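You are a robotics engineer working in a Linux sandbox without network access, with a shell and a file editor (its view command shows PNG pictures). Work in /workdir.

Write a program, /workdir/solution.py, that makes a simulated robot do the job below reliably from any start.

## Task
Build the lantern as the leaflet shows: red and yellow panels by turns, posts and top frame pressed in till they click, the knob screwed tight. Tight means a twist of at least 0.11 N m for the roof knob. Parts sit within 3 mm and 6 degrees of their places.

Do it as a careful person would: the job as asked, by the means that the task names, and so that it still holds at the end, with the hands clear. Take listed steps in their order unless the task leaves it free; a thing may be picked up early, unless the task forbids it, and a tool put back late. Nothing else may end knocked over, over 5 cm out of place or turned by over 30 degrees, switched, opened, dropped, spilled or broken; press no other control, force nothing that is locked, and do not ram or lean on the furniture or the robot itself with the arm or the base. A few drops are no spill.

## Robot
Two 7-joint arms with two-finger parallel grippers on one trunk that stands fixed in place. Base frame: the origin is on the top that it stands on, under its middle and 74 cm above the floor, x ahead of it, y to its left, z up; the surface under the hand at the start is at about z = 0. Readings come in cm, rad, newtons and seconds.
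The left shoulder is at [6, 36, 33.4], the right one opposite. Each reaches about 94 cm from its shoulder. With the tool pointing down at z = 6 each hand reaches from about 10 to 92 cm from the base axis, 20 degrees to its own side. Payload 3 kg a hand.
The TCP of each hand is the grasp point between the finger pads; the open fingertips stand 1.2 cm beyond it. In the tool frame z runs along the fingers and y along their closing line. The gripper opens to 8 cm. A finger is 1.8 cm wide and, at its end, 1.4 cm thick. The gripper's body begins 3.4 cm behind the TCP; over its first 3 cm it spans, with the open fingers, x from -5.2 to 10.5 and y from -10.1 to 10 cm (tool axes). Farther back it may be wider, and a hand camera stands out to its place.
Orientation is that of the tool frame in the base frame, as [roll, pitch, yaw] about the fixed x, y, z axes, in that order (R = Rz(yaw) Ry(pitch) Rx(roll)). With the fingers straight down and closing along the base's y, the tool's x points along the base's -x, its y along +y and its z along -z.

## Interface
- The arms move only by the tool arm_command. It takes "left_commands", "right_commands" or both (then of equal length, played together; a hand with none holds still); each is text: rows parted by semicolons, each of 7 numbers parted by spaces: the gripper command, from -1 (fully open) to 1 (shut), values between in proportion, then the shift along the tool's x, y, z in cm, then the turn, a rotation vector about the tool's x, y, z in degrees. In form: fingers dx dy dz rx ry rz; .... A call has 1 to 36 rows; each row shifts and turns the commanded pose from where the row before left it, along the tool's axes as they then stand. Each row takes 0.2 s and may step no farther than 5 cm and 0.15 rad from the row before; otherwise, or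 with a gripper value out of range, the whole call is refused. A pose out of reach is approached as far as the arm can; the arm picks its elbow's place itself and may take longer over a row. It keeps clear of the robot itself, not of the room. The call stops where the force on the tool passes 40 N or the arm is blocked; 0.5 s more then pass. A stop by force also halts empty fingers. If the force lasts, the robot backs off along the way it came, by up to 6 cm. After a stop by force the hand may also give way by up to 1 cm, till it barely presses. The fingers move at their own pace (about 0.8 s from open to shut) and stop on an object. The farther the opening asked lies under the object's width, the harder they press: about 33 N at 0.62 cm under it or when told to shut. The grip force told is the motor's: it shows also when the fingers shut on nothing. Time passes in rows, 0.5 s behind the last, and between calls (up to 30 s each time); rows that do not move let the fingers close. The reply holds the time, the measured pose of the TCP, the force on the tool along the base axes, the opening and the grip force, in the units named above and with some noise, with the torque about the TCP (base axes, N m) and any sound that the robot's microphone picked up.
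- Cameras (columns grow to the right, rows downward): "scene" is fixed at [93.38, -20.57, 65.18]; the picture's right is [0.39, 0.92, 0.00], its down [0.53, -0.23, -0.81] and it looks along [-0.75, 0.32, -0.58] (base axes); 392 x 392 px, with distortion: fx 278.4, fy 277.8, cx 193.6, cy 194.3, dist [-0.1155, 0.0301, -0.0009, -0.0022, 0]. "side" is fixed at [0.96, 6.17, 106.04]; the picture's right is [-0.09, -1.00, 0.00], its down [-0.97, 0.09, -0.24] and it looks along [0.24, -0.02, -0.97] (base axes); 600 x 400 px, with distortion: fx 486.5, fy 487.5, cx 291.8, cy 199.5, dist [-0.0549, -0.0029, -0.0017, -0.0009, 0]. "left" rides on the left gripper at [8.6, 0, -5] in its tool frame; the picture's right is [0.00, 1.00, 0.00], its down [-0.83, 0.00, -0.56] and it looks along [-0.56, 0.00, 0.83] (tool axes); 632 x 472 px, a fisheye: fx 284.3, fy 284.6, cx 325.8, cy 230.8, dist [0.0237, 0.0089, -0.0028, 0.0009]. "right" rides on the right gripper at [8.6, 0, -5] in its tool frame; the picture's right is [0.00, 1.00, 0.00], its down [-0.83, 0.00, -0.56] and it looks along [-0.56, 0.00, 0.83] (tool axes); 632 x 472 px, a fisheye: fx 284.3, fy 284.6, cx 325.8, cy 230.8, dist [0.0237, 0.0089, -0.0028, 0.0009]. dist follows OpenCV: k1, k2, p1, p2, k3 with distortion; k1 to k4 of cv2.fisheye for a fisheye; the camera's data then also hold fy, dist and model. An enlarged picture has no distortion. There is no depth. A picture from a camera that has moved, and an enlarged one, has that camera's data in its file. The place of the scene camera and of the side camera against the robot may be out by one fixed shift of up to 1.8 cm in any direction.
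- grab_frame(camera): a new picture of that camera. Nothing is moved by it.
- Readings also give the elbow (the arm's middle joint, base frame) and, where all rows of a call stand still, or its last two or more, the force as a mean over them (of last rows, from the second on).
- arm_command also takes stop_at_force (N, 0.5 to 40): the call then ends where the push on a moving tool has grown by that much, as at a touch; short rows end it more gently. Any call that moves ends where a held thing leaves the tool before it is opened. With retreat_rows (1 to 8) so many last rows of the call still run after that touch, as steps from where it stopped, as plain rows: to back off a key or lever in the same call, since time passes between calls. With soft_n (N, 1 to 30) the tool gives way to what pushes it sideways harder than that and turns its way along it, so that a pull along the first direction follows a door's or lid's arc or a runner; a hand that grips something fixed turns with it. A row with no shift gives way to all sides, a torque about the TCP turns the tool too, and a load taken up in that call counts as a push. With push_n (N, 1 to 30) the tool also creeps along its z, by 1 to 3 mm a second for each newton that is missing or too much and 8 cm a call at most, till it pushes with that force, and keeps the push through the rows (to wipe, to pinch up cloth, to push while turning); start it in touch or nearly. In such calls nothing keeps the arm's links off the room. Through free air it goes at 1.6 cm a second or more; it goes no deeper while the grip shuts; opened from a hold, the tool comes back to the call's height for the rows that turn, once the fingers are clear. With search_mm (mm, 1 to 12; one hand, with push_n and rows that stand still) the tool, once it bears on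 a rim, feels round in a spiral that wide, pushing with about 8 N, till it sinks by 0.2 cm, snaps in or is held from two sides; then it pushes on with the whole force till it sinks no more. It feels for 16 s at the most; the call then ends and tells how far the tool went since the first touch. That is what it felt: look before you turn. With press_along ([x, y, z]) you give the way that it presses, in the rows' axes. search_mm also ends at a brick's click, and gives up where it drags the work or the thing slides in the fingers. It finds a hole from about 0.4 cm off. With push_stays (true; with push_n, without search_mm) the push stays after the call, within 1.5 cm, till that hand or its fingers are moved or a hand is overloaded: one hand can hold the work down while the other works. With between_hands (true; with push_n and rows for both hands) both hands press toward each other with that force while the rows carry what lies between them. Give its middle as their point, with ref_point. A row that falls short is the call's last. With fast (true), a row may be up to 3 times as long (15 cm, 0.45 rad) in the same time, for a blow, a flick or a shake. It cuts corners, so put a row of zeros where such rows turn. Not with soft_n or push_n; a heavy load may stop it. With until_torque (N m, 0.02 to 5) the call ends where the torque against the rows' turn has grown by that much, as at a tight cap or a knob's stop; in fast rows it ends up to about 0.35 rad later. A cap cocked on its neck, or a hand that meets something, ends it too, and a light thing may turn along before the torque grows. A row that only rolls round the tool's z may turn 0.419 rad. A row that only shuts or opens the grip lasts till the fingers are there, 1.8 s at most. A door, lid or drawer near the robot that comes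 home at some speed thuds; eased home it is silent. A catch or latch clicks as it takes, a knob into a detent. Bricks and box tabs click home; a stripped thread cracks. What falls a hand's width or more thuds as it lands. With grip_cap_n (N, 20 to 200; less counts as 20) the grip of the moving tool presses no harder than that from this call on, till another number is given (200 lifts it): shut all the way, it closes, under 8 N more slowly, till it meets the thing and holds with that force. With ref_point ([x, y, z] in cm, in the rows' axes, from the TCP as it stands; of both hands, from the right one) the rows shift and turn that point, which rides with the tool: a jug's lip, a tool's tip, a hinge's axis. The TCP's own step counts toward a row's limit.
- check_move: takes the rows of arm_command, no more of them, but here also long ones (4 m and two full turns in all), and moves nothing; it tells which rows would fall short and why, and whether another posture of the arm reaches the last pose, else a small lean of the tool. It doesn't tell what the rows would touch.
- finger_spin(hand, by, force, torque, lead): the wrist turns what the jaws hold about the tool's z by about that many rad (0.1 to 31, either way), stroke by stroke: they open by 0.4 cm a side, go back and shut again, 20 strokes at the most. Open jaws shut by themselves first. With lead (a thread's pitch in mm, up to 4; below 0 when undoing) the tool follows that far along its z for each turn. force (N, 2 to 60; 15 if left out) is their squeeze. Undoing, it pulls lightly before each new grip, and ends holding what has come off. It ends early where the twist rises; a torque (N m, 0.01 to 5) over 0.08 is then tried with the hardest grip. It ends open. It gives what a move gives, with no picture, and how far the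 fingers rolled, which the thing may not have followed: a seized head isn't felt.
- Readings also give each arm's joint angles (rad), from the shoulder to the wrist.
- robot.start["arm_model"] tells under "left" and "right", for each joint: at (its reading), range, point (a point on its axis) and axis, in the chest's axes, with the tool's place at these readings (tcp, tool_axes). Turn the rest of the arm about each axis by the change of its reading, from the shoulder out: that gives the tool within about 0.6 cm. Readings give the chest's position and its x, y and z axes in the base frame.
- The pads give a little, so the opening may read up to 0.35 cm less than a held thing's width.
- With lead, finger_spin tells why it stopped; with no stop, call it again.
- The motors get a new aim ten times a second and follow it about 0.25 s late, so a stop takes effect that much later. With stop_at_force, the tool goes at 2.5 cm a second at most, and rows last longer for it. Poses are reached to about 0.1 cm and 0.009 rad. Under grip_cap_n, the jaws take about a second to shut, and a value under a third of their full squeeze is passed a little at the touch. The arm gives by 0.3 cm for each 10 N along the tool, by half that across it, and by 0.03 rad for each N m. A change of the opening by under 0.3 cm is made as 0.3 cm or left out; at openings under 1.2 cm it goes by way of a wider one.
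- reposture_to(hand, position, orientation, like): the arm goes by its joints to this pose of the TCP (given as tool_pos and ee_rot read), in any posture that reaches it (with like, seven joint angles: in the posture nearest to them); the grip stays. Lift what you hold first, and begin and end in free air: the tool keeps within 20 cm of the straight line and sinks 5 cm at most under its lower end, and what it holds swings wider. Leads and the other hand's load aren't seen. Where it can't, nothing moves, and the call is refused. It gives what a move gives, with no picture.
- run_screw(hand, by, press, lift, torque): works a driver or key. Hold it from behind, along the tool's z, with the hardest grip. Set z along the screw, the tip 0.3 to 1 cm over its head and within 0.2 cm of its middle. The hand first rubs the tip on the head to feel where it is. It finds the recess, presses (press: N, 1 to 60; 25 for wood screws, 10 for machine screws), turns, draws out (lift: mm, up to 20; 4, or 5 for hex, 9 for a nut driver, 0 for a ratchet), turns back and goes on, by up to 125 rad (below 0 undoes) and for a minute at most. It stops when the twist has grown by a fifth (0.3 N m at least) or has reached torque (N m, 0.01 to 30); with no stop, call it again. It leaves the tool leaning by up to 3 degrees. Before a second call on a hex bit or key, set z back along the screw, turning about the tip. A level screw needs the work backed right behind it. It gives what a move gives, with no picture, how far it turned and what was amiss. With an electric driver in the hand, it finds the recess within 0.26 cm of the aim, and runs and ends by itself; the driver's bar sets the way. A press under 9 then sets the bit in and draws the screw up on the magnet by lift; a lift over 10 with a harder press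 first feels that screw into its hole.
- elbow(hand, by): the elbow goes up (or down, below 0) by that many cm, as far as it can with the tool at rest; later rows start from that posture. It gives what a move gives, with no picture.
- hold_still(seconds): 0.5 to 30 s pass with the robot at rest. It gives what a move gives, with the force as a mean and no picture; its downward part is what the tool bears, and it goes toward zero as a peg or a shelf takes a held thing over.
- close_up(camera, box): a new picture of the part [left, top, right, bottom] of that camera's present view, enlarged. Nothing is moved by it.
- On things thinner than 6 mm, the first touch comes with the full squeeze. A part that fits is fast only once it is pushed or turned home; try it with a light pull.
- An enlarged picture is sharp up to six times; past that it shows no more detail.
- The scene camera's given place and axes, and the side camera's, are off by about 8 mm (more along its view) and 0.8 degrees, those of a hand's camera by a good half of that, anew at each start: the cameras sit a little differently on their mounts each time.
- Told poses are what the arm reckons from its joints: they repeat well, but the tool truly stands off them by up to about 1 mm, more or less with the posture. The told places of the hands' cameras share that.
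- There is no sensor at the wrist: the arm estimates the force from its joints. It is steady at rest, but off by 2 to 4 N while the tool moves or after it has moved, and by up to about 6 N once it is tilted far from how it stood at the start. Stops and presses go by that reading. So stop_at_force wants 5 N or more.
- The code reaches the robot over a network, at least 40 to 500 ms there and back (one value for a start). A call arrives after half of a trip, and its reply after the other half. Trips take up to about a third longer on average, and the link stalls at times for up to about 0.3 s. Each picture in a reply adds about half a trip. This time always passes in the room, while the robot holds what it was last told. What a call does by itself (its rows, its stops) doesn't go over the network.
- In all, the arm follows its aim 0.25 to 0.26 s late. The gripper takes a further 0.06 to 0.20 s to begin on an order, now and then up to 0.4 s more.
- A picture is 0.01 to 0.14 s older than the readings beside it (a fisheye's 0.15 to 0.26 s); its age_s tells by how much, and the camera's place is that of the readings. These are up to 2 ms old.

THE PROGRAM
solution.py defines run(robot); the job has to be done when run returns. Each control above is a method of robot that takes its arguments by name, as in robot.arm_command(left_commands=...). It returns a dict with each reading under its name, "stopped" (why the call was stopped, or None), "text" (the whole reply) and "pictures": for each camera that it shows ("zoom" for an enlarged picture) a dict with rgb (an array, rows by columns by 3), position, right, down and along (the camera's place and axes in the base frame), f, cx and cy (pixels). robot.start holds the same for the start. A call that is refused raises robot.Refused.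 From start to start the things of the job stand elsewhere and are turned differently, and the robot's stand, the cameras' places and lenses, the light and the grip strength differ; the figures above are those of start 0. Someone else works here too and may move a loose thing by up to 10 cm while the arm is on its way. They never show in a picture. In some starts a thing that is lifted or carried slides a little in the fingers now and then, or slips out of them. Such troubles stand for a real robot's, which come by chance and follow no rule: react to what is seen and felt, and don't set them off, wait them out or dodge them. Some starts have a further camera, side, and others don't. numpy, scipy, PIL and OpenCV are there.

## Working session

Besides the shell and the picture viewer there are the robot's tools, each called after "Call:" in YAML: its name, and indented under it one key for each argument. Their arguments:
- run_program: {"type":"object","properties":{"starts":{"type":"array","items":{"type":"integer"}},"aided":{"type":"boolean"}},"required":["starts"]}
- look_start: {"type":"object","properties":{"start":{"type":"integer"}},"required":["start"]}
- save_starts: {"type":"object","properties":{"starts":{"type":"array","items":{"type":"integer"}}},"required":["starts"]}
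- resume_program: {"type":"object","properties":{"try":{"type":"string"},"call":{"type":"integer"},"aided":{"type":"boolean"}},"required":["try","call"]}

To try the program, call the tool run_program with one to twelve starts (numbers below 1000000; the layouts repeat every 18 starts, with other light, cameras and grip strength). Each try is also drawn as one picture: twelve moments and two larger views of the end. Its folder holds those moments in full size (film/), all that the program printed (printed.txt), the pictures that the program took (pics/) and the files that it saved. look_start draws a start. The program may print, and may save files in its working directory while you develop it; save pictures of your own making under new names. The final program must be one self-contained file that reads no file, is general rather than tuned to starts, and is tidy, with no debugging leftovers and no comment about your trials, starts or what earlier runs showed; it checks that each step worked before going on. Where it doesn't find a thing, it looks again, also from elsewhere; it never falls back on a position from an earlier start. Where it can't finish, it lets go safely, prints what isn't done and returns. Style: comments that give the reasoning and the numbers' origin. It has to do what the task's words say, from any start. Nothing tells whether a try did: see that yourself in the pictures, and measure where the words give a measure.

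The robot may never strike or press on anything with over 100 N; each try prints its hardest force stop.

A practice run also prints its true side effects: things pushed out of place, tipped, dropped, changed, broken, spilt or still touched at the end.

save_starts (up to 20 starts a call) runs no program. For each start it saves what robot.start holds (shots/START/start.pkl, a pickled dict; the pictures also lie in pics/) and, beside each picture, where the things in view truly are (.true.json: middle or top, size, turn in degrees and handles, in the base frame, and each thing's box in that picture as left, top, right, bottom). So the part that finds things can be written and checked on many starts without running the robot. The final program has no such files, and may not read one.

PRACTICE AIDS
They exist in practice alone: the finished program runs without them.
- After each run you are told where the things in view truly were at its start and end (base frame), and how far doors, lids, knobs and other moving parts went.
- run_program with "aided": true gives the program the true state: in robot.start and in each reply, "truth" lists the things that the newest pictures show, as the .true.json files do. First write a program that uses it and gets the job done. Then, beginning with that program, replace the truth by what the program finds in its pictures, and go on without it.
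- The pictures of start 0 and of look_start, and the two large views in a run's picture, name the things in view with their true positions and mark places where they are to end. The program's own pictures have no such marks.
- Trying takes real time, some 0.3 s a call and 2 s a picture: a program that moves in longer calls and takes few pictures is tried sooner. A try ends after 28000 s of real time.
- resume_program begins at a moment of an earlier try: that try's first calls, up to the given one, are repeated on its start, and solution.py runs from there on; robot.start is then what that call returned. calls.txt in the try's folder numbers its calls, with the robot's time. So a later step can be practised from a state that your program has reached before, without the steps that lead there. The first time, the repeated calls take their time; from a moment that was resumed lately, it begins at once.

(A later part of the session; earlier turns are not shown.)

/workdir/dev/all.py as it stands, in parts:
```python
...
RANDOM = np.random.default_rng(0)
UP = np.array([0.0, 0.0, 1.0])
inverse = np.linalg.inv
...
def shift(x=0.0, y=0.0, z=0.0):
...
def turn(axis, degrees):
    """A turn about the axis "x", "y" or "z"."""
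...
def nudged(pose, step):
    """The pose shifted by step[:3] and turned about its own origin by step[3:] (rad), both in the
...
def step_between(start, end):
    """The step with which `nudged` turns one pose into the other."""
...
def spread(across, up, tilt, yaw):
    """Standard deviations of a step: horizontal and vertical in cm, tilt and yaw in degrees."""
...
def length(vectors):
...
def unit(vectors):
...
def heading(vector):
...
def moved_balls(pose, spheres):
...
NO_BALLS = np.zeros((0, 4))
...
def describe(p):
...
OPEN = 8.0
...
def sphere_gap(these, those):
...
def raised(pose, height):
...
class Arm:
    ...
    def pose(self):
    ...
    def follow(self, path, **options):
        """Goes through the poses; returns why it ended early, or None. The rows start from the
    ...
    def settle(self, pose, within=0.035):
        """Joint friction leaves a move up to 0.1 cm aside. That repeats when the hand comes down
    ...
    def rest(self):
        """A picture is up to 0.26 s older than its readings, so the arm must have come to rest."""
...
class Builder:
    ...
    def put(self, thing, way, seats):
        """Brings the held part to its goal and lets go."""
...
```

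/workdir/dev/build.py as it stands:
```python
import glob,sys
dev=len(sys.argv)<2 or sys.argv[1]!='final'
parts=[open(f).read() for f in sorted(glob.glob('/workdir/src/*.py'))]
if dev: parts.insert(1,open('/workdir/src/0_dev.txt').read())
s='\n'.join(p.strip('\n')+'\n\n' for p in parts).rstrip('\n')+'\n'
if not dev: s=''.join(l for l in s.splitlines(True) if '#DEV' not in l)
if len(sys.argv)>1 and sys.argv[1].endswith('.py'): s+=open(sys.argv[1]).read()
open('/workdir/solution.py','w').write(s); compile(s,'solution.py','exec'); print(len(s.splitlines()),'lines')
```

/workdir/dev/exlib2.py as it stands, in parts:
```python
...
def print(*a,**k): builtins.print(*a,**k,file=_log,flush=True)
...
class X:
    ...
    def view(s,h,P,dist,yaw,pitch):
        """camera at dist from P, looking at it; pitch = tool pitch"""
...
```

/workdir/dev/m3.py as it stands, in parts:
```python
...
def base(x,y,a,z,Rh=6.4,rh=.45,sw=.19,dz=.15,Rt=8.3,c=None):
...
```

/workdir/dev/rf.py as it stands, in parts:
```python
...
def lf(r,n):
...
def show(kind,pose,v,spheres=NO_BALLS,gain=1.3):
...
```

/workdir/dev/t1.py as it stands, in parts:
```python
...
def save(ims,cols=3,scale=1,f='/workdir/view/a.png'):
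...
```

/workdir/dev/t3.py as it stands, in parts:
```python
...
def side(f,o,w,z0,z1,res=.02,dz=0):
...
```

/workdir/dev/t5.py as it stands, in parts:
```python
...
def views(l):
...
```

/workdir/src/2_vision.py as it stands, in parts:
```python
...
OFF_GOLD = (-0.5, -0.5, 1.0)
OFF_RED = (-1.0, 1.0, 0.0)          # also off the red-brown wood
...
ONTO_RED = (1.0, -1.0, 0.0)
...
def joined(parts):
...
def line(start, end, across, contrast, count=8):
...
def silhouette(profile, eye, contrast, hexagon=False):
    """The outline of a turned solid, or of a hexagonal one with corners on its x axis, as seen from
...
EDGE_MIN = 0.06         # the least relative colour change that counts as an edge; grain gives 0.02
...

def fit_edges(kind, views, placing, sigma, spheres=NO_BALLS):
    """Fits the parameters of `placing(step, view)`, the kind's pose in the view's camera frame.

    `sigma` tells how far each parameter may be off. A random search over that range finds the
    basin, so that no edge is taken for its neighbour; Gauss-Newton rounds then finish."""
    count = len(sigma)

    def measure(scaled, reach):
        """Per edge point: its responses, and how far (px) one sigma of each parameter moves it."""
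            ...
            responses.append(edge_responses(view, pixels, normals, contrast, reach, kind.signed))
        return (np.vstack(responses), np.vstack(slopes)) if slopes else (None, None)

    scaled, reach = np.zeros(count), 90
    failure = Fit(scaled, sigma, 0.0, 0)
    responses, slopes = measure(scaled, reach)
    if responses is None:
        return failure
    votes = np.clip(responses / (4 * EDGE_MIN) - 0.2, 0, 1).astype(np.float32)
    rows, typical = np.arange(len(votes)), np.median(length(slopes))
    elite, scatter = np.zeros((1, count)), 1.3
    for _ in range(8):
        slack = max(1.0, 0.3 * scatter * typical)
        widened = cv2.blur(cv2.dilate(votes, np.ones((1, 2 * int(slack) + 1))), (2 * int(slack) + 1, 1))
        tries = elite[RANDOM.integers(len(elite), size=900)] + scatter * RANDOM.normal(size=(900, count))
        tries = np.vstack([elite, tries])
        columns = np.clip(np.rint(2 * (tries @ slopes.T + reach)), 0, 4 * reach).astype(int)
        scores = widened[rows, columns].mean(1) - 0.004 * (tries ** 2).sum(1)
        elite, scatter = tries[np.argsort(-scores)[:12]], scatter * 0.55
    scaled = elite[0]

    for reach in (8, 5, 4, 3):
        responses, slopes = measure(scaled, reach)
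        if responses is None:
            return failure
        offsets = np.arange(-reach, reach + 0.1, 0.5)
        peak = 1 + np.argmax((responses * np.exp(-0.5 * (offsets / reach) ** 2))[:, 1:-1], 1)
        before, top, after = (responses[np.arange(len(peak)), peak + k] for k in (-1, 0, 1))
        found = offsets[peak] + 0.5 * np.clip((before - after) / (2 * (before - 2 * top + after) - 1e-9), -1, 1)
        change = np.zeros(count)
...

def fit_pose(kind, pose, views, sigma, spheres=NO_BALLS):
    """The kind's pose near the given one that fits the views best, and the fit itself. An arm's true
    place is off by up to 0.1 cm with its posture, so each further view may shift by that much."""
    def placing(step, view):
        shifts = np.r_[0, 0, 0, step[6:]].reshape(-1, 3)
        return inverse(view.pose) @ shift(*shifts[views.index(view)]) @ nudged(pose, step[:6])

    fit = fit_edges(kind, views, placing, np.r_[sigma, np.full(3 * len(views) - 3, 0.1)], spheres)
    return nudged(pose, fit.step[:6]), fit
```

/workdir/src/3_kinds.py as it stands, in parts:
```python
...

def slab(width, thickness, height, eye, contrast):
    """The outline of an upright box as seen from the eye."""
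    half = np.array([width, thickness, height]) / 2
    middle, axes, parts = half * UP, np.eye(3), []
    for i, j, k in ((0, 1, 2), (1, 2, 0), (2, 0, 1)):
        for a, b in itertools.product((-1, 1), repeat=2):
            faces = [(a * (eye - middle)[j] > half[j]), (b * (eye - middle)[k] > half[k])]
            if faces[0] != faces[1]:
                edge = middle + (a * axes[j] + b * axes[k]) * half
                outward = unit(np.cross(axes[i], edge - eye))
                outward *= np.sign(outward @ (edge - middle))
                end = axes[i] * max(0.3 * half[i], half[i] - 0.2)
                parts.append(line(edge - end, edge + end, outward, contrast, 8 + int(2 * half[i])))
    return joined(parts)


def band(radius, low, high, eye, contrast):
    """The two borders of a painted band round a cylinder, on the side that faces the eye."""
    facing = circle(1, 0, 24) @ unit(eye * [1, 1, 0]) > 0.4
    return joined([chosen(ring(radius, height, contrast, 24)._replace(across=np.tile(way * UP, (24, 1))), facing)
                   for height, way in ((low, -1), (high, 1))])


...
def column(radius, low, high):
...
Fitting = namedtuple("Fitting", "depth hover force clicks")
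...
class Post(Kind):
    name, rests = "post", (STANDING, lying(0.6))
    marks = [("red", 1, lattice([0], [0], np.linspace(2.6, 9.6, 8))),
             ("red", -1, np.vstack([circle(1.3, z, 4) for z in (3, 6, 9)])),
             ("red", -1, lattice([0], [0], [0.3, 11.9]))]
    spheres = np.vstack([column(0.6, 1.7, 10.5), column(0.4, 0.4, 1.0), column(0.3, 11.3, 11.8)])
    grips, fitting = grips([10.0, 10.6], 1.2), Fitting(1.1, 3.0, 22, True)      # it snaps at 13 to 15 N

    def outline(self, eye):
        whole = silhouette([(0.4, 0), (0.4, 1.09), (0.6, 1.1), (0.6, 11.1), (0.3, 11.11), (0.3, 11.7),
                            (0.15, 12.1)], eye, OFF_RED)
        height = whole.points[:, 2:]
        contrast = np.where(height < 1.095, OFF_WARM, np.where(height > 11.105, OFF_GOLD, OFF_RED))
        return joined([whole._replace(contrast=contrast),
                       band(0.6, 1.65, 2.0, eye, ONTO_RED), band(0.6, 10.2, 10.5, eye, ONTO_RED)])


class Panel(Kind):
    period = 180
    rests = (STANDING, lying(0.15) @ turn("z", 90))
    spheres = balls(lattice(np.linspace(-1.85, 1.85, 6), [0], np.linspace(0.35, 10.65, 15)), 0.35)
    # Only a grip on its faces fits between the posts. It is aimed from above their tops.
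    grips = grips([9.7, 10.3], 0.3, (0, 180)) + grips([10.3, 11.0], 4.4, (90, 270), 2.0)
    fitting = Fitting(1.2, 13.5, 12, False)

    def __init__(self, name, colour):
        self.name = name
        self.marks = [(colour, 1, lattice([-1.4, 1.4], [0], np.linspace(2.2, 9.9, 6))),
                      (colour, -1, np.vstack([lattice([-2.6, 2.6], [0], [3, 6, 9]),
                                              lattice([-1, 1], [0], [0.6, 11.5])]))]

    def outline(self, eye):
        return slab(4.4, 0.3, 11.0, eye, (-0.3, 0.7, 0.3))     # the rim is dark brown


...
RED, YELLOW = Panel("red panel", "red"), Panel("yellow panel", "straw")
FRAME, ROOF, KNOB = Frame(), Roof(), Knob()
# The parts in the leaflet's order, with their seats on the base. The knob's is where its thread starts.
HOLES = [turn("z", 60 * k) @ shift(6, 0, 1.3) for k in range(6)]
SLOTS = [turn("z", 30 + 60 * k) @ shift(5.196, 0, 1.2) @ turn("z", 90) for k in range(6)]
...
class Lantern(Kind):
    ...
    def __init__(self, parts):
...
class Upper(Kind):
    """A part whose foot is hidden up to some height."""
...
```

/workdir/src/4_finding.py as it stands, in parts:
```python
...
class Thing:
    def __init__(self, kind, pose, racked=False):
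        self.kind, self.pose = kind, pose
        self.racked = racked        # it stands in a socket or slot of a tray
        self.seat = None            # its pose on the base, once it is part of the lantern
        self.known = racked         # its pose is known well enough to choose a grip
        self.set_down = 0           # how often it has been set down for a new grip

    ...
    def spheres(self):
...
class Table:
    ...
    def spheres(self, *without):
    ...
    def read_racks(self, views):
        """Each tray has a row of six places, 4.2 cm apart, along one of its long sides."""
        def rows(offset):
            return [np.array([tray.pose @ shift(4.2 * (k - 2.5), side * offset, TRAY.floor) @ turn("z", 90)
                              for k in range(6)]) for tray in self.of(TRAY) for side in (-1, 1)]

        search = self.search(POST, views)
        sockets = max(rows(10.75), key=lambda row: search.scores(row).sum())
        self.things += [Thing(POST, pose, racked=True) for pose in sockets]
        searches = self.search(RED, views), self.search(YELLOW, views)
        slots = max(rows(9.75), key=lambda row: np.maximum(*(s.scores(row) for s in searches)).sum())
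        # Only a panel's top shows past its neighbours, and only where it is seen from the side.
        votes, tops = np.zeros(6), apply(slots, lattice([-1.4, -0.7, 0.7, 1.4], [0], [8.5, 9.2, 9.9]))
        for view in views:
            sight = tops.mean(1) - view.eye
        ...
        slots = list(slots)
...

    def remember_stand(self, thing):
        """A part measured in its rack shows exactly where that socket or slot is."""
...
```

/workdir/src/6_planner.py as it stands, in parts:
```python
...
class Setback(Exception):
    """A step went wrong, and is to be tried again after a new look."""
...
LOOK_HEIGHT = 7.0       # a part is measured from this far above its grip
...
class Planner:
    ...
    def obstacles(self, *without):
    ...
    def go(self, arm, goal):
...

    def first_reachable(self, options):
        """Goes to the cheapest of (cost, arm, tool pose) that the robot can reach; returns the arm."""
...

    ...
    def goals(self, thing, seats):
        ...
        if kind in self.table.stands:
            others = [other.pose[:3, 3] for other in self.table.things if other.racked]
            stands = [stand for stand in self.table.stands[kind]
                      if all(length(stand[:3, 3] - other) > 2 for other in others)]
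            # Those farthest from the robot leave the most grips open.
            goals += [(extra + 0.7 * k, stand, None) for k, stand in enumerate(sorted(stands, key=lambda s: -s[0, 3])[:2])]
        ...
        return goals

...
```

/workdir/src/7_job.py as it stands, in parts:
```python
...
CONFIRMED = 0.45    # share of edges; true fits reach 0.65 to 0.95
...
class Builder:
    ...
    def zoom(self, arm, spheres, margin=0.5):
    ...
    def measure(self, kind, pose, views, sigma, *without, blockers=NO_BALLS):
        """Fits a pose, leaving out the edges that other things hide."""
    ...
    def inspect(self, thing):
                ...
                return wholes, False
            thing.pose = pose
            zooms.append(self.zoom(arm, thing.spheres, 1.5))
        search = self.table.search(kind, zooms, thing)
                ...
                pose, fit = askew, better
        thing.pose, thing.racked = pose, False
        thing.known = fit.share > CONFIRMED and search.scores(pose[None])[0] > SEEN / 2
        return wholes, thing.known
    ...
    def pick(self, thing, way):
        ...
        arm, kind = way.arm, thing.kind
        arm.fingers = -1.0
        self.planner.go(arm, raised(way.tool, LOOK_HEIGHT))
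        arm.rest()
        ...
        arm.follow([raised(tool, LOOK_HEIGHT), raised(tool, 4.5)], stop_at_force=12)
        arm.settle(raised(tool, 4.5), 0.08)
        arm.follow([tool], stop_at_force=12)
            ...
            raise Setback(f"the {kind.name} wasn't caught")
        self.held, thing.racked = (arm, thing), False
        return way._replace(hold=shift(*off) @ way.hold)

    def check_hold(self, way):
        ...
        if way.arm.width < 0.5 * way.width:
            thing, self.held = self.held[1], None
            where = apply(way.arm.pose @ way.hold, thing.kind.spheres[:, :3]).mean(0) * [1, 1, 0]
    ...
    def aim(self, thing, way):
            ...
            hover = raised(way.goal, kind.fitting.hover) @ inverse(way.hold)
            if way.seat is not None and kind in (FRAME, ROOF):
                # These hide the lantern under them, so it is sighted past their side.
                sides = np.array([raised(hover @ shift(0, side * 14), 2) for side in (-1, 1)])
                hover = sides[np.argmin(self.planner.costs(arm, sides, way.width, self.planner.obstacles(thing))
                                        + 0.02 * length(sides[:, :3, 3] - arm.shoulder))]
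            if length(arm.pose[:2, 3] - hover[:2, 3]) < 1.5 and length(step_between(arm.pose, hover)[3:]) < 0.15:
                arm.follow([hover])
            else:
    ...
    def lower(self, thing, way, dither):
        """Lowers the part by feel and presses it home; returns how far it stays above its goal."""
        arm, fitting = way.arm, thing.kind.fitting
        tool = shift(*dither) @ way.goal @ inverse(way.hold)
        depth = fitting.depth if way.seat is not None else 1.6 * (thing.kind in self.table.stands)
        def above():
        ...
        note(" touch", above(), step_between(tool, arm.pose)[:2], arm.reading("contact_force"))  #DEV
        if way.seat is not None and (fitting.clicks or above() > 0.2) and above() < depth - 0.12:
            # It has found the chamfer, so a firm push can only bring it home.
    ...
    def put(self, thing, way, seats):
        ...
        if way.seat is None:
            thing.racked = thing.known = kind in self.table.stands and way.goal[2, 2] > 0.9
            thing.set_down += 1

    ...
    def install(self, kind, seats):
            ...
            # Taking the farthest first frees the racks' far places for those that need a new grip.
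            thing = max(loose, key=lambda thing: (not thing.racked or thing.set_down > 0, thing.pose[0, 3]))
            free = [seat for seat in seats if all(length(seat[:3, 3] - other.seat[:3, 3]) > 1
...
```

```bash
cd /workdir; python3 - <<'E'
p='src/3_kinds.py'; s=open(p).read()
old=s[s.index("        whole = silhouette([(0.4, 0)"):s.index("class Panel(Kind)")]
new='''        whole = silhouette([(0.6, 1.2), (0.6, 11.2), (0.3, 11.21), (0.3, 11.85), (0.15, 12.1)], eye, OFF_RED)
        return joined([whole._replace(contrast=np.where(whole.points[:, 2:] > 11.205, OFF_GOLD, OFF_RED)),
                       band(0.62, 1.75, 2.1, eye, ONTO_RED), band(0.62, 10.25, 10.6, eye, ONTO_RED)])


'''
s=s.replace(old,new)
s=s.replace("Fitting(1.1, 3.0, 22, True)","Fitting(1.2, 3.0, 22, True)").replace("shift(6, 0, 1.3)","shift(6, 0, 1.2)")
s=s.replace("column(0.6, 1.7, 10.5), column(0.4, 0.4, 1.0), column(0.3, 11.3, 11.8)","column(0.6, 1.8, 10.6), column(0.4, 0.4, 1.0), column(0.3, 11.4, 11.8)")
old=s[s.index("def slab("):s.index("def band(")]
new='''def slab(width, thickness, height, eye, contrast):
    """The outline of an upright box as seen from the eye. The creases across its thickness are added,
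    as they are all that tells its place when it is seen edge-on."""
    half = np.array([width, thickness, height]) / 2
    middle, axes, parts = half * UP, np.eye(3), []
    for i, j, k in ((0, 1, 2), (1, 2, 0), (2, 0, 1)):
        for a, b in itertools.product((-1, 1), repeat=2):
            faces = int(a * (eye - middle)[j] > half[j]) + int(b * (eye - middle)[k] > half[k])
            if faces == 1 or (faces == 2 and i == 1):
                edge = middle + (a * axes[j] + b * axes[k]) * half
                outward = unit(np.cross(axes[i], edge - eye))
                outward *= np.sign(outward @ (edge - middle if faces == 1 else b * axes[k] * np.sign(-edge[2]) + UP))
                end = axes[i] * max(0.3 * half[i], half[i] - 0.2)
                parts.append(line(edge - end, edge + end, outward, contrast, 8 + int(2 * half[i])))
    return joined(parts)


'''
new=new.replace("np.sign(outward @ (edge - middle if faces == 1 else b * axes[k] * np.sign(-edge[2]) + UP))","np.sign(outward @ (edge - middle if faces == 1 else a * axes[j]))")
s=s.replace(old,new)
open(p,'w').write(s)

p='src/2_vision.py'; s=open(p).read()
old=s[s.index("def fit_pose("):]
new='''def fit_pose(kind, pose, views, sigma, spheres=NO_BALLS):
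    """The kind's pose near the given one that fits the views best, and the fit itself. The axes of
    `sigma` are level and turned with the part. An arm's true place is off by up to 0.1 cm with its
    posture, so each further view may shift by that much."""
    level = turn("z", heading(pose[:3, 0]))

    def stepped(step):
        return level @ nudged(level.T @ pose, step[:6])

    def placing(step, view):
        shifts = np.r_[0, 0, 0, step[6:]].reshape(-1, 3)
        return inverse(view.pose) @ shift(*shifts[views.index(view)]) @ stepped(step)

    fit = fit_edges(kind, views, placing, np.r_[sigma, np.full(3 * len(views) - 3, 0.1)], spheres)
    return stepped(fit.step), fit
'''
s=s.replace(old,new); open(p,'w').write(s)
E
cat > /tmp/a.py <<'E'
exec(open('/workdir/dev/rf.py').read())
f=lf(22,52); ims=[]
for i in range(3):
    p,fit=fit_pose(Upper(RED,1.7),f['prior'],f['vs'],np.r_[.35,.35,.05,np.radians([2,.3,1.5])],f['spheres']); print(describe(p),fit.share,fit.doubt)
ims.append(show(Upper(RED,1.7),p,f['vs'][0]))
print([t for t in f['vs'][0].truth if 'fish' in t['name']])
g=lf(22,53); v=g['vs'][0]; tool=v.tool; hold=inverse(tool)@g['prior']
for sg in (np.r_[0.12, 0.06, 0.1, np.radians([0.4, 1.2, 1.5])], np.r_[0.5, 0.06, 0.6, np.radians([0.4, 6, 4])]):
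    fit=fit_edges(RED,[v],lambda step,view:inverse(view.pose)@tool@nudged(np.eye(4),step)@hold,sg); print(fit)
    ims.append(show(RED,tool@nudged(np.eye(4),fit.step)@hold,v))
save(ims,3,.85)
E
python3 /tmp/a.py
```

```text
(44.16 35.13 0.61 T0.9 y92.8) 0.5666666666666667 [0.075 0.061 0.049 0.006 0.005 0.008]
(43.69 35.69 0.61 T1.5 y92.2) 0.95 [0.068 0.033 0.044 0.004 0.005 0.005]
(43.72 35.56 0.60 T1.5 y91.8) 0.6666666666666666 [0.278 0.039 0.05  0.004 0.005 0.006]
[{'name': 'fish panel', 'centre': [26.7, 35.2, 6.1], 'size': [4.4, 0.3, 11.0], 'yaw': -88.0, 'tilt': 1, 'foot_top_z': [0.6, 11.6]}, {'name': 'fish panel', 'centre': [30.9, 35.3, 6.1], 'size': [4.4, 0.3, 11.0], 'yaw': -88.0, 'tilt': 1, 'foot_top_z': [0.6, 11.6]}, {'name': 'fish panel', 'centre': [43.7, 35.7, 6.1], 'size': [4.4, 0.3, 11.0], 'yaw': -88.0, 'tilt': 1, 'foot_top_z': [0.6, 11.6]}]
Fit(step=array([ 0.053,  0.046, -0.003,  0.005,  0.031,  0.007]), doubt=array([0.082, 0.019, 0.067, 0.004, 0.007, 0.009]), share=np.float64(0.5853658536585366), count=48)
Fit(step=array([ 0.134,  0.025,  0.147, -0.   ,  0.1  ,  0.023]), doubt=array([0.351, 0.027, 0.294, 0.004, 0.03 , 0.009]), share=np.float64(0.5365853658536586), count=44)
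```

View /workdir/view/a.png

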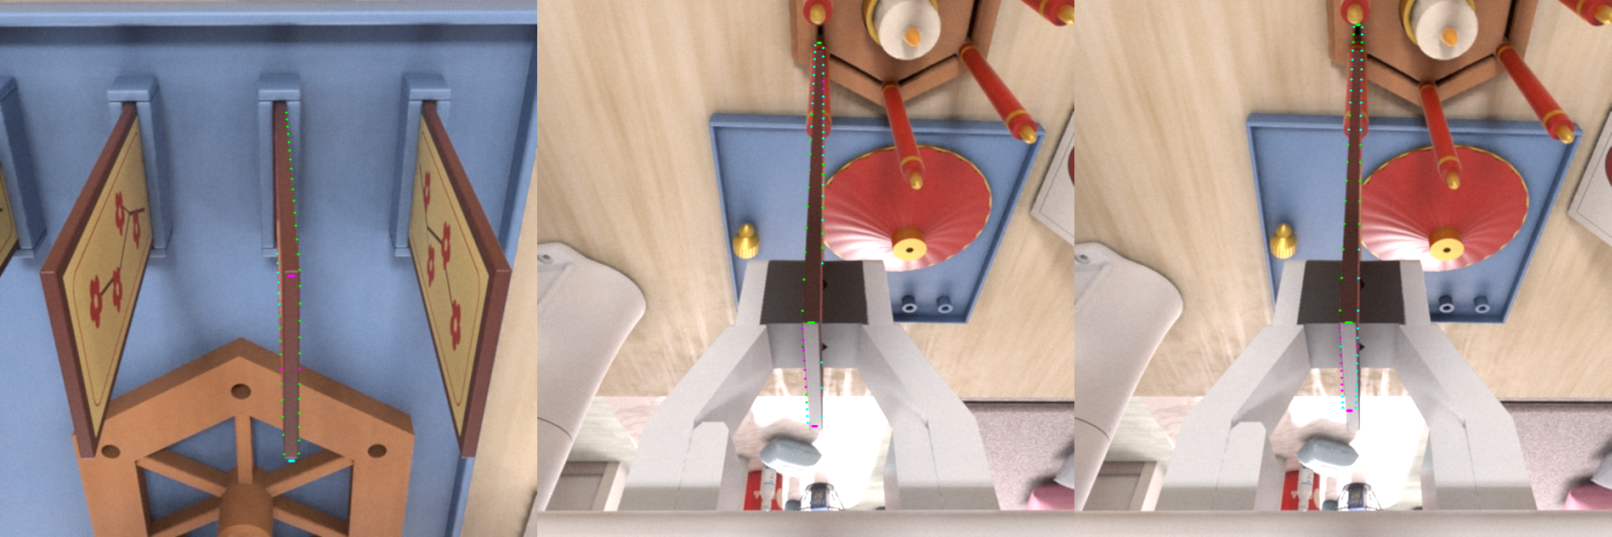

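```bash
cd /workdir; python3 - <<'E'
p='src/2_vision.py'; s=open(p).read()
old=s[s.index("    votes = np.clip(responses"):s.index("    for reach in (8, 5, 4, 3):")]
new='''    scaled = best_basin(np.clip(responses / (4 * EDGE_MIN) - 0.2, 0, 1).astype(np.float32), slopes)
'''
s=s.replace(old,new)
s=s.replace('''def fit_edges(kind''','''def best_basin(votes, slopes):
    """The parameters, in sigmas, that put the most edge points on their votes. A population narrows
    in from coarse to fine; half of its steps slide a single edge far while the others stay put."""
    count, rows, centre = slopes.shape[1], np.arange(len(votes)), votes.shape[1] // 2
    slides = unit(slopes @ inverse(np.eye(count) + slopes.T @ slopes))
    elite = np.zeros((1, count))
    for scatter in 1.3 * 0.6 ** np.arange(12):
        slack = 2 * int(max(1.0, 0.3 * scatter * np.median(length(slopes)))) + 1
        widened = cv2.blur(cv2.dilate(votes, np.ones((1, slack))), (slack, 1))
        steps = np.vstack([scatter * RANDOM.normal(size=(600, count)),
                           1.3 * RANDOM.normal(size=(600, 1)) * RANDOM.choice(slides, 600)])
        tries = np.vstack([elite, RANDOM.choice(elite, len(steps)) + steps])
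        columns = np.clip(np.rint(2 * tries @ slopes.T).astype(int) + centre, 0, 2 * centre)
        elite = tries[np.argsort(0.004 * (tries ** 2).sum(1) - widened[rows, columns].mean(1))[:20]]
    return elite[0]


def fit_edges(kind''')
open(p,'w').write(s)
E
cat > /tmp/a.py <<'E'
exec(open('/workdir/dev/rf.py').read())
f=lf(22,52); ims=[]
print(RED.signed)
for sg in (True,False):
  RED.signed=sg; t=time.time()
  for i in range(6):
    p,fit=fit_pose(Upper(RED,1.7),f['prior'],f['vs'],np.r_[.35,.35,.05,np.radians([2,.3,1.5])],f['spheres']); print(describe(p),round(fit.share,2),end=' ')
  print(time.time()-t)
  for n in (53,56,59):
    g=lf(22,n); v=g['vs'][0]; tool=v.tool; hold=inverse(tool)@lf(22,53)['prior'] if n==53 else inverse(lf(22,53)['vs'][0].tool)@lf(22,53)['prior']
    for sig in (np.r_[0.12, 0.06, 0.1, np.radians([0.4, 1.2, 1.5])], np.r_[0.5, 0.06, 0.6, np.radians([0.4, 6, 4])]):
      for i in range(3):
        fit=fit_edges(RED,[v],lambda step,view:inverse(view.pose)@tool@nudged(np.eye(4),step)@hold,sig); print(np.r_[fit.step[:3],np.degrees(fit.step[3:])].round(2),round(fit.share,2),end='')
      print()
    ims.append(show(RED,tool@nudged(np.eye(4),fit.step)@hold,v)[:,150:480])
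save(ims,6,.85)
E
python3 /tmp/a.py
```

```text
True
(44.15 35.13 0.61 T0.8 y92.8) 0.58 (44.12 35.69 0.59 T0.8 y92.9) 0.73 (44.16 35.13 0.61 T0.8 y92.8) 0.55 (43.72 35.56 0.60 T1.5 y91.8) 0.67 (43.79 35.10 0.61 T1.2 y91.7) 0.72 (43.78 35.10 0.61 T1.2 y91.7) 0.7 0.5146081447601318
[ 0.05  0.05 -0.    0.29  1.8   0.42] 0.6[ 0.05  0.05 -0.    0.28  1.8   0.43] 0.57[ 0.05  0.05 -0.    0.28  1.8   0.44] 0.57
[0.13 0.03 0.16 0.01 5.73 1.24] 0.54[ 0.49  0.06 -0.36  0.12 -0.06  0.84] 0.53[ 0.5   0.06 -0.36  0.12 -0.07  0.84] 0.52
[-0.02  0.05 -0.03  0.31  0.7   0.72] 0.49[-0.02  0.05 -0.03  0.31  0.71  0.74] 0.49[-0.04  0.05 -0.06  0.22 -0.11  0.84] 0.46
[ 0.7   0.07 -0.44  0.18  0.96  1.12] 0.5[ 0.7   0.06 -0.44  0.16  0.92  1.13] 0.5[ 0.7   0.07 -0.44  0.18  0.95  1.14] 0.5
[-0.03  0.03 -0.01  0.27  0.52  0.54] 0.59[-0.03  0.03 -0.01  0.27  0.52  0.54] 0.59[-0.03  0.03 -0.01  0.27  0.52  0.54] 0.59
[ 0.91  0.07 -0.43  0.12  3.27  1.3 ] 0.64[ 0.91  0.07 -0.43  0.12  3.29  1.3 ] 0.64[ 0.91  0.07 -0.43  0.12  3.29  1.3 ] 0.64
(44.19 35.12 0.61 T1.0 y92.4) 0.58 (44.19 35.12 0.61 T1.0 y92.4) 0.6 (43.94 35.32 0.61 T2.6 y91.2) 0.25 (43.81 35.31 0.61 T3.3 y90.8) 0.27 (43.96 35.32 0.61 T2.5 y91.2) 0.25 (43.94 35.32 0.61 T2.6 y91.2) 0.25 0.24919700622558594
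[-0.03  0.06 -0.02  0.14  0.34  0.21] 0.66[-0.03  0.06 -0.02  0.14  0.38  0.22] 0.66[-0.03  0.06 -0.02  0.14  0.39  0.21] 0.66
[ 0.06  0.05  0.21 -0.01  6.03  0.74] 0.68[ 0.44  0.07 -0.41  0.17 -1.68  0.48] 0.68[ 0.42  0.04 -0.38  0.15 -1.53  1.26] 0.64
[-0.04  0.07 -0.03  0.25  0.35  0.31] 0.79[-0.04  0.07 -0.03  0.25  0.36  0.31] 0.78[-0.04  0.07 -0.03  0.25  0.36  0.31] 0.78
[ 0.22  0.06 -0.24  0.2  -0.73  0.99] 0.68[ 0.43  0.07 -0.41  0.21 -1.63  1.07] 0.69[ 0.43  0.07 -0.41  0.21 -1.63  1.07] 0.69
[-0.02  0.05 -0.02  0.22  0.57  0.26] 0.8[-0.03  0.05 -0.01  0.2   0.55  0.21] 0.8[-0.03  0.05 -0.01  0.2   0.55  0.21] 0.79
[ 0.91  0.08 -0.43  0.21  3.27  1.19] 0.78[ 0.91  0.08 -0.43  0.23  3.27  1.16] 0.78[ 0.91  0.08 -0.43  0.21  3.28  1.18] 0.78
```

```bash
cd /workdir; python3 - <<'E'
p='src/3_kinds.py'; s=open(p).read()
s=s.replace('''as seen from the eye. The creases across its thickness are added,
    as they are all that tells its place when it is seen edge-on."""''','''as seen from the eye."""''')
s=s.replace('''            faces = int(a * (eye - middle)[j] > half[j]) + int(b * (eye - middle)[k] > half[k])
            if faces == 1 or (faces == 2 and i == 1):
''','''            if (a * (eye - middle)[j] > half[j]) != (b * (eye - middle)[k] > half[k]):
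''').replace("(edge - middle if faces == 1 else a * axes[j]))","(edge - middle))")
s=s.replace('''        return slab(4.4, 0.3, 11.0, eye, (-0.3, 0.7, 0.3))     # the rim is dark brown
''','''        off_rim = (-0.3, 0.7, 0.3)      # the rim is dark brown
        if abs(eye[1]) > 1.5:
            return slab(4.4, 0.3, 11.0, eye, off_rim)
        # Held by its faces, it shows the camera only the near side of its rim.
        x = 2.2 * np.sign(eye[0])
        return joined([part for way in (-1, 1) for part in (
            line([x, 0.15 * way, 0.3], [x, 0.15 * way, 10.7], [0, way, 0], off_rim, 18),
            line([x, -0.05, 5.5 + 5.5 * way], [x, 0.05, 5.5 + 5.5 * way], way * UP, off_rim, 10))])
''')
open(p,'w').write(s)

p='src/4_finding.py'; s=open(p).read()
s=s.replace('''    def __init__(self, kind, pose, racked=False):
        self.kind, self.pose = kind, pose
        self.racked = racked        # it stands in a socket or slot of a tray
        self.seat = None            # its pose on the base, once it is part of the lantern
        self.known = racked         # its pose is known well enough to choose a grip
''','''    def __init__(self, kind, pose, known=False):
        self.kind, self.pose = kind, pose
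        self.known = known          # its pose is known well enough to choose a grip
        self.seat = None            # its pose on the base, once it is part of the lantern
''').replace("racked=True","known=True")
s=s.replace('''    def remember_stand(self''','''    def racked(self, thing):
        """Whether the thing stands in a socket or slot of a tray."""
        return thing.pose[2, 2] > 0.97 and any(length(stand[:3, 3] - thing.pose[:3, 3]) < 1.2
                                               for stand in self.stands.get(thing.kind, ()))

    def remember_stand(self''')
open(p,'w').write(s)

p='src/6_planner.py'; s=open(p).read()
s=s.replace('''            others = [other.pose[:3, 3] for other in self.table.things if other.racked]
            stands = [stand for stand in self.table.stands[kind]
                      if all(length(stand[:3, 3] - other) > 2 for other in others)]
''','''            others = self.table.spheres(thing)
            stands = [stand for stand in self.table.stands[kind]
                      if sphere_gap(moved_balls(stand, kind.spheres), others) > 0.3]
''')
s=s.replace('''    def first_reachable(self''','''    def aside(self, arm, tool, distance, load=None):
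        """The tool pose moved along the closing line, to the easier side."""
        sides = np.array([shift(*unit(tool[:3, 1] * [1, 1, 0]) * way * distance) @ tool for way in (-1, 1)])
        costs = self.costs(arm, sides, OPEN, self.obstacles(load))
        return sides[np.argmin(np.minimum(costs, 50) + 0.02 * length(sides[:, :3, 3] - arm.shoulder))]

    def first_reachable(self''')
open(p,'w').write(s)

p='src/7_job.py'; s=open(p).read()
s=s.replace("        thing.pose, thing.racked = pose, False\n","        thing.pose = pose\n")
old=s[s.index("        arm.fingers = -1.0\n        self.planner.go(arm, raised(way.tool"):s.index("        arm.settle(raised(tool, 4.5), 0.08)")]
new='''        arm.fingers, racked = -1.0, self.table.racked(thing)
        look = raised(way.tool, LOOK_HEIGHT)
        # From right above its grip, a panel would be seen edge-on.
        self.planner.go(arm, self.planner.aside(arm, look, 5) if way.width < 0.5 else look)
        arm.rest()
        view = self.zoom(arm, thing.spheres, 1.0)
        if racked:
            # It can lean a little in its stand, a panel only sideways.
            sigma = np.r_[0.35, 0.35, 0.05, np.radians([1.5, 0.3 if kind.period else 1.5, 1.5])]
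            pose, fit = self.measure(Upper(kind, 1.7), thing.pose, [view], sigma, thing)
        else:
            pose, fit = self.measure(kind, thing.pose, [view], spread(0.25, 0.05, 0.5, 2), thing)
        if fit.share < CONFIRMED:
            raise Setback(f"the {kind.name} isn't where it was")
        tool = pose @ inverse(thing.pose) @ way.tool
        thing.pose = pose
        if racked:
            self.table.remember_stand(thing)
        arm.fingers = 1 - way.opening / 4
        arm.follow([raised(tool, LOOK_HEIGHT), raised(tool, 4.5)], stop_at_force=12)
'''
s=s.replace(old,new)
s=s.replace("        self.held, thing.racked = (arm, thing), False\n","        self.held = thing\n")
s=s.replace("thing, self.held = self.held[1], None","thing, self.held = self.held, None")
old=s[s.index("            if way.seat is not None and kind in (FRAME, ROOF):"):s.index("            if length(arm.pose[:2, 3] - hover[:2, 3]) < 1.5")]
new='''            if way.seat is not None and kind in (FRAME, ROOF):
                # These hide the lantern under them, so it is sighted past their side.
                hover = self.planner.aside(arm, raised(hover, 2), 14, thing)
            elif way.seat is not None and way.width < 0.5:
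                # A panel's dark foot shows against the table, but not against the slot and the posts.
                hover = shift(*4 * unit((way.goal - self.base.pose)[:3, 3] * [1, 1, 0])) @ hover
'''
s=s.replace(old,new)
s=s.replace("if length(arm.pose[:2, 3] - hover[:2, 3]) < 1.5 and length(step_between(arm.pose, hover)[3:]) < 0.15:\n                arm.follow([hover])",
"if length(arm.pose[:2, 3] - hover[:2, 3]) < 5 and length(step_between(arm.pose, hover)[3:]) < 0.15:\n                arm.follow([raised(arm.pose, hover[2, 3] - arm.pose[2, 3]), hover])")
s=s.replace("            thing.racked = thing.known = kind in self.table.stands and way.goal[2, 2] > 0.9\n","            thing.known = self.table.racked(thing)\n")
s=s.replace("(not thing.racked or thing.set_down > 0, thing.pose[0, 3])","(not self.table.racked(thing) or thing.set_down > 0, thing.pose[0, 3])")
s=s.replace("(fitting.clicks or above() > 0.2) and above() < depth - 0.12","(self.link.clicks < clicks + fitting.clicks or above() > 0.2) and above() < depth - 0.12")
s=s.replace("        arm, fitting = way.arm, thing.kind.fitting\n","        arm, fitting, clicks = way.arm, thing.kind.fitting, self.link.clicks\n")
open(p,'w').write(s)
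E
grep -n "racked" src/*.py | cut -c1-150; python3 dev/build.py
```

```text
src/4_finding.py:192:    def racked(self, thing):
src/7_job.py:221:        arm.fingers, racked = -1.0, self.table.racked(thing)
src/7_job.py:227:        if racked:
src/7_job.py:237:        if racked:
src/7_job.py:338:            thing.known = self.table.racked(thing)
src/7_job.py:376:            thing = max(loose, key=lambda thing: (not self.table.racked(thing) or thing.set_down > 0, thing.pose[0, 3]))
1807 lines
```

Call:
run_program:
  starts: [16]
  aided: true

```text
start 16: the program ran to its end; ended at 850 s after 579 calls; force stops 0; side effects: ln roof is still touched; picture: runs/023_start16/film.png
truly, at the start (base frame, cm): lantern base middle [39.0, 0.0, 1.2], turned -90.0 degrees; candle holder middle [25.4, -2.7, 1.4], turned -48.0 degrees; battery candle middle [14.7, 24.1, 3.5], turned 100.0 degrees; fish panel middle [26.7, 35.2, 6.1], turned -88.0 degrees; blossom panel middle [35.3, 35.5, 6.1], turned -88.0 degrees; fish panel middle [30.9, 35.3, 6.1], turned -88.0 degrees; blossom panel middle [39.5, 35.6, 6.1], turned -88.0 degrees; fish panel middle [43.7, 35.7, 6.1], turned -88.0 degrees; blossom panel middle [47.7, 35.8, 6.1], turned -88.0 degrees; lantern roof middle [42.0, -21.1, 2.9], turned -91.0 degrees; lantern post middle [27.8, -35.2, 6.7], turned -91.0 degrees; lantern post middle [32.0, -35.2, 6.7], turned -91.0 degrees; lantern post middle [36.2, -35.3, 6.7], turned -91.0 degrees; lantern post middle [40.4, -35.4, 6.7], turned -91.0 degrees; lantern post middle [44.6, -35.5, 6.7], turned -91.0 degrees; lantern post middle [48.8, -35.5, 6.7], turned -91.0 degrees
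truly, at the end (base frame, cm): lantern base middle [38.9, -0.1, 1.2], turned -90.0 degrees; candle holder middle [39.0, -0.2, 2.6], turned 83.0 degrees; battery candle middle [38.9, -0.1, 5.0], turned 9.0 degrees; fish panel middle [41.4, 4.1, 6.7], turned 150.0 degrees; blossom panel middle [44.1, -0.2, 6.7], turned -89.0 degrees; fish panel middle [41.3, -4.3, 6.7], turned -150.0 degrees; blossom panel middle [36.5, -4.4, 6.7], turned -30.0 degrees; fish panel middle [34.1, -0.2, 6.7], turned -90.0 degrees; blossom panel middle [36.4, 4.4, 6.7], turned -149.0 degrees; lantern roof middle [28.2, -2.6, 24.8], turned 98.0 degrees; lantern post middle [44.1, 2.9, 7.3], turned -14.0 degrees; lantern post middle [38.9, 5.9, 7.3], turned -59.0 degrees; lantern post middle [44.1, -3.1, 7.3], turned 135.0 degrees; lantern post middle [33.7, 2.8, 7.3], turned 150.0 degrees; lantern post middle [38.9, -6.1, 7.3], turned 1.0 degrees; lantern post middle [33.7, -3.2, 7.3], turned 165.0 degrees
no way to take the candle holder; trying again
the lantern can't be made out; trying again
Not finished: the lantern can't be made out.
```

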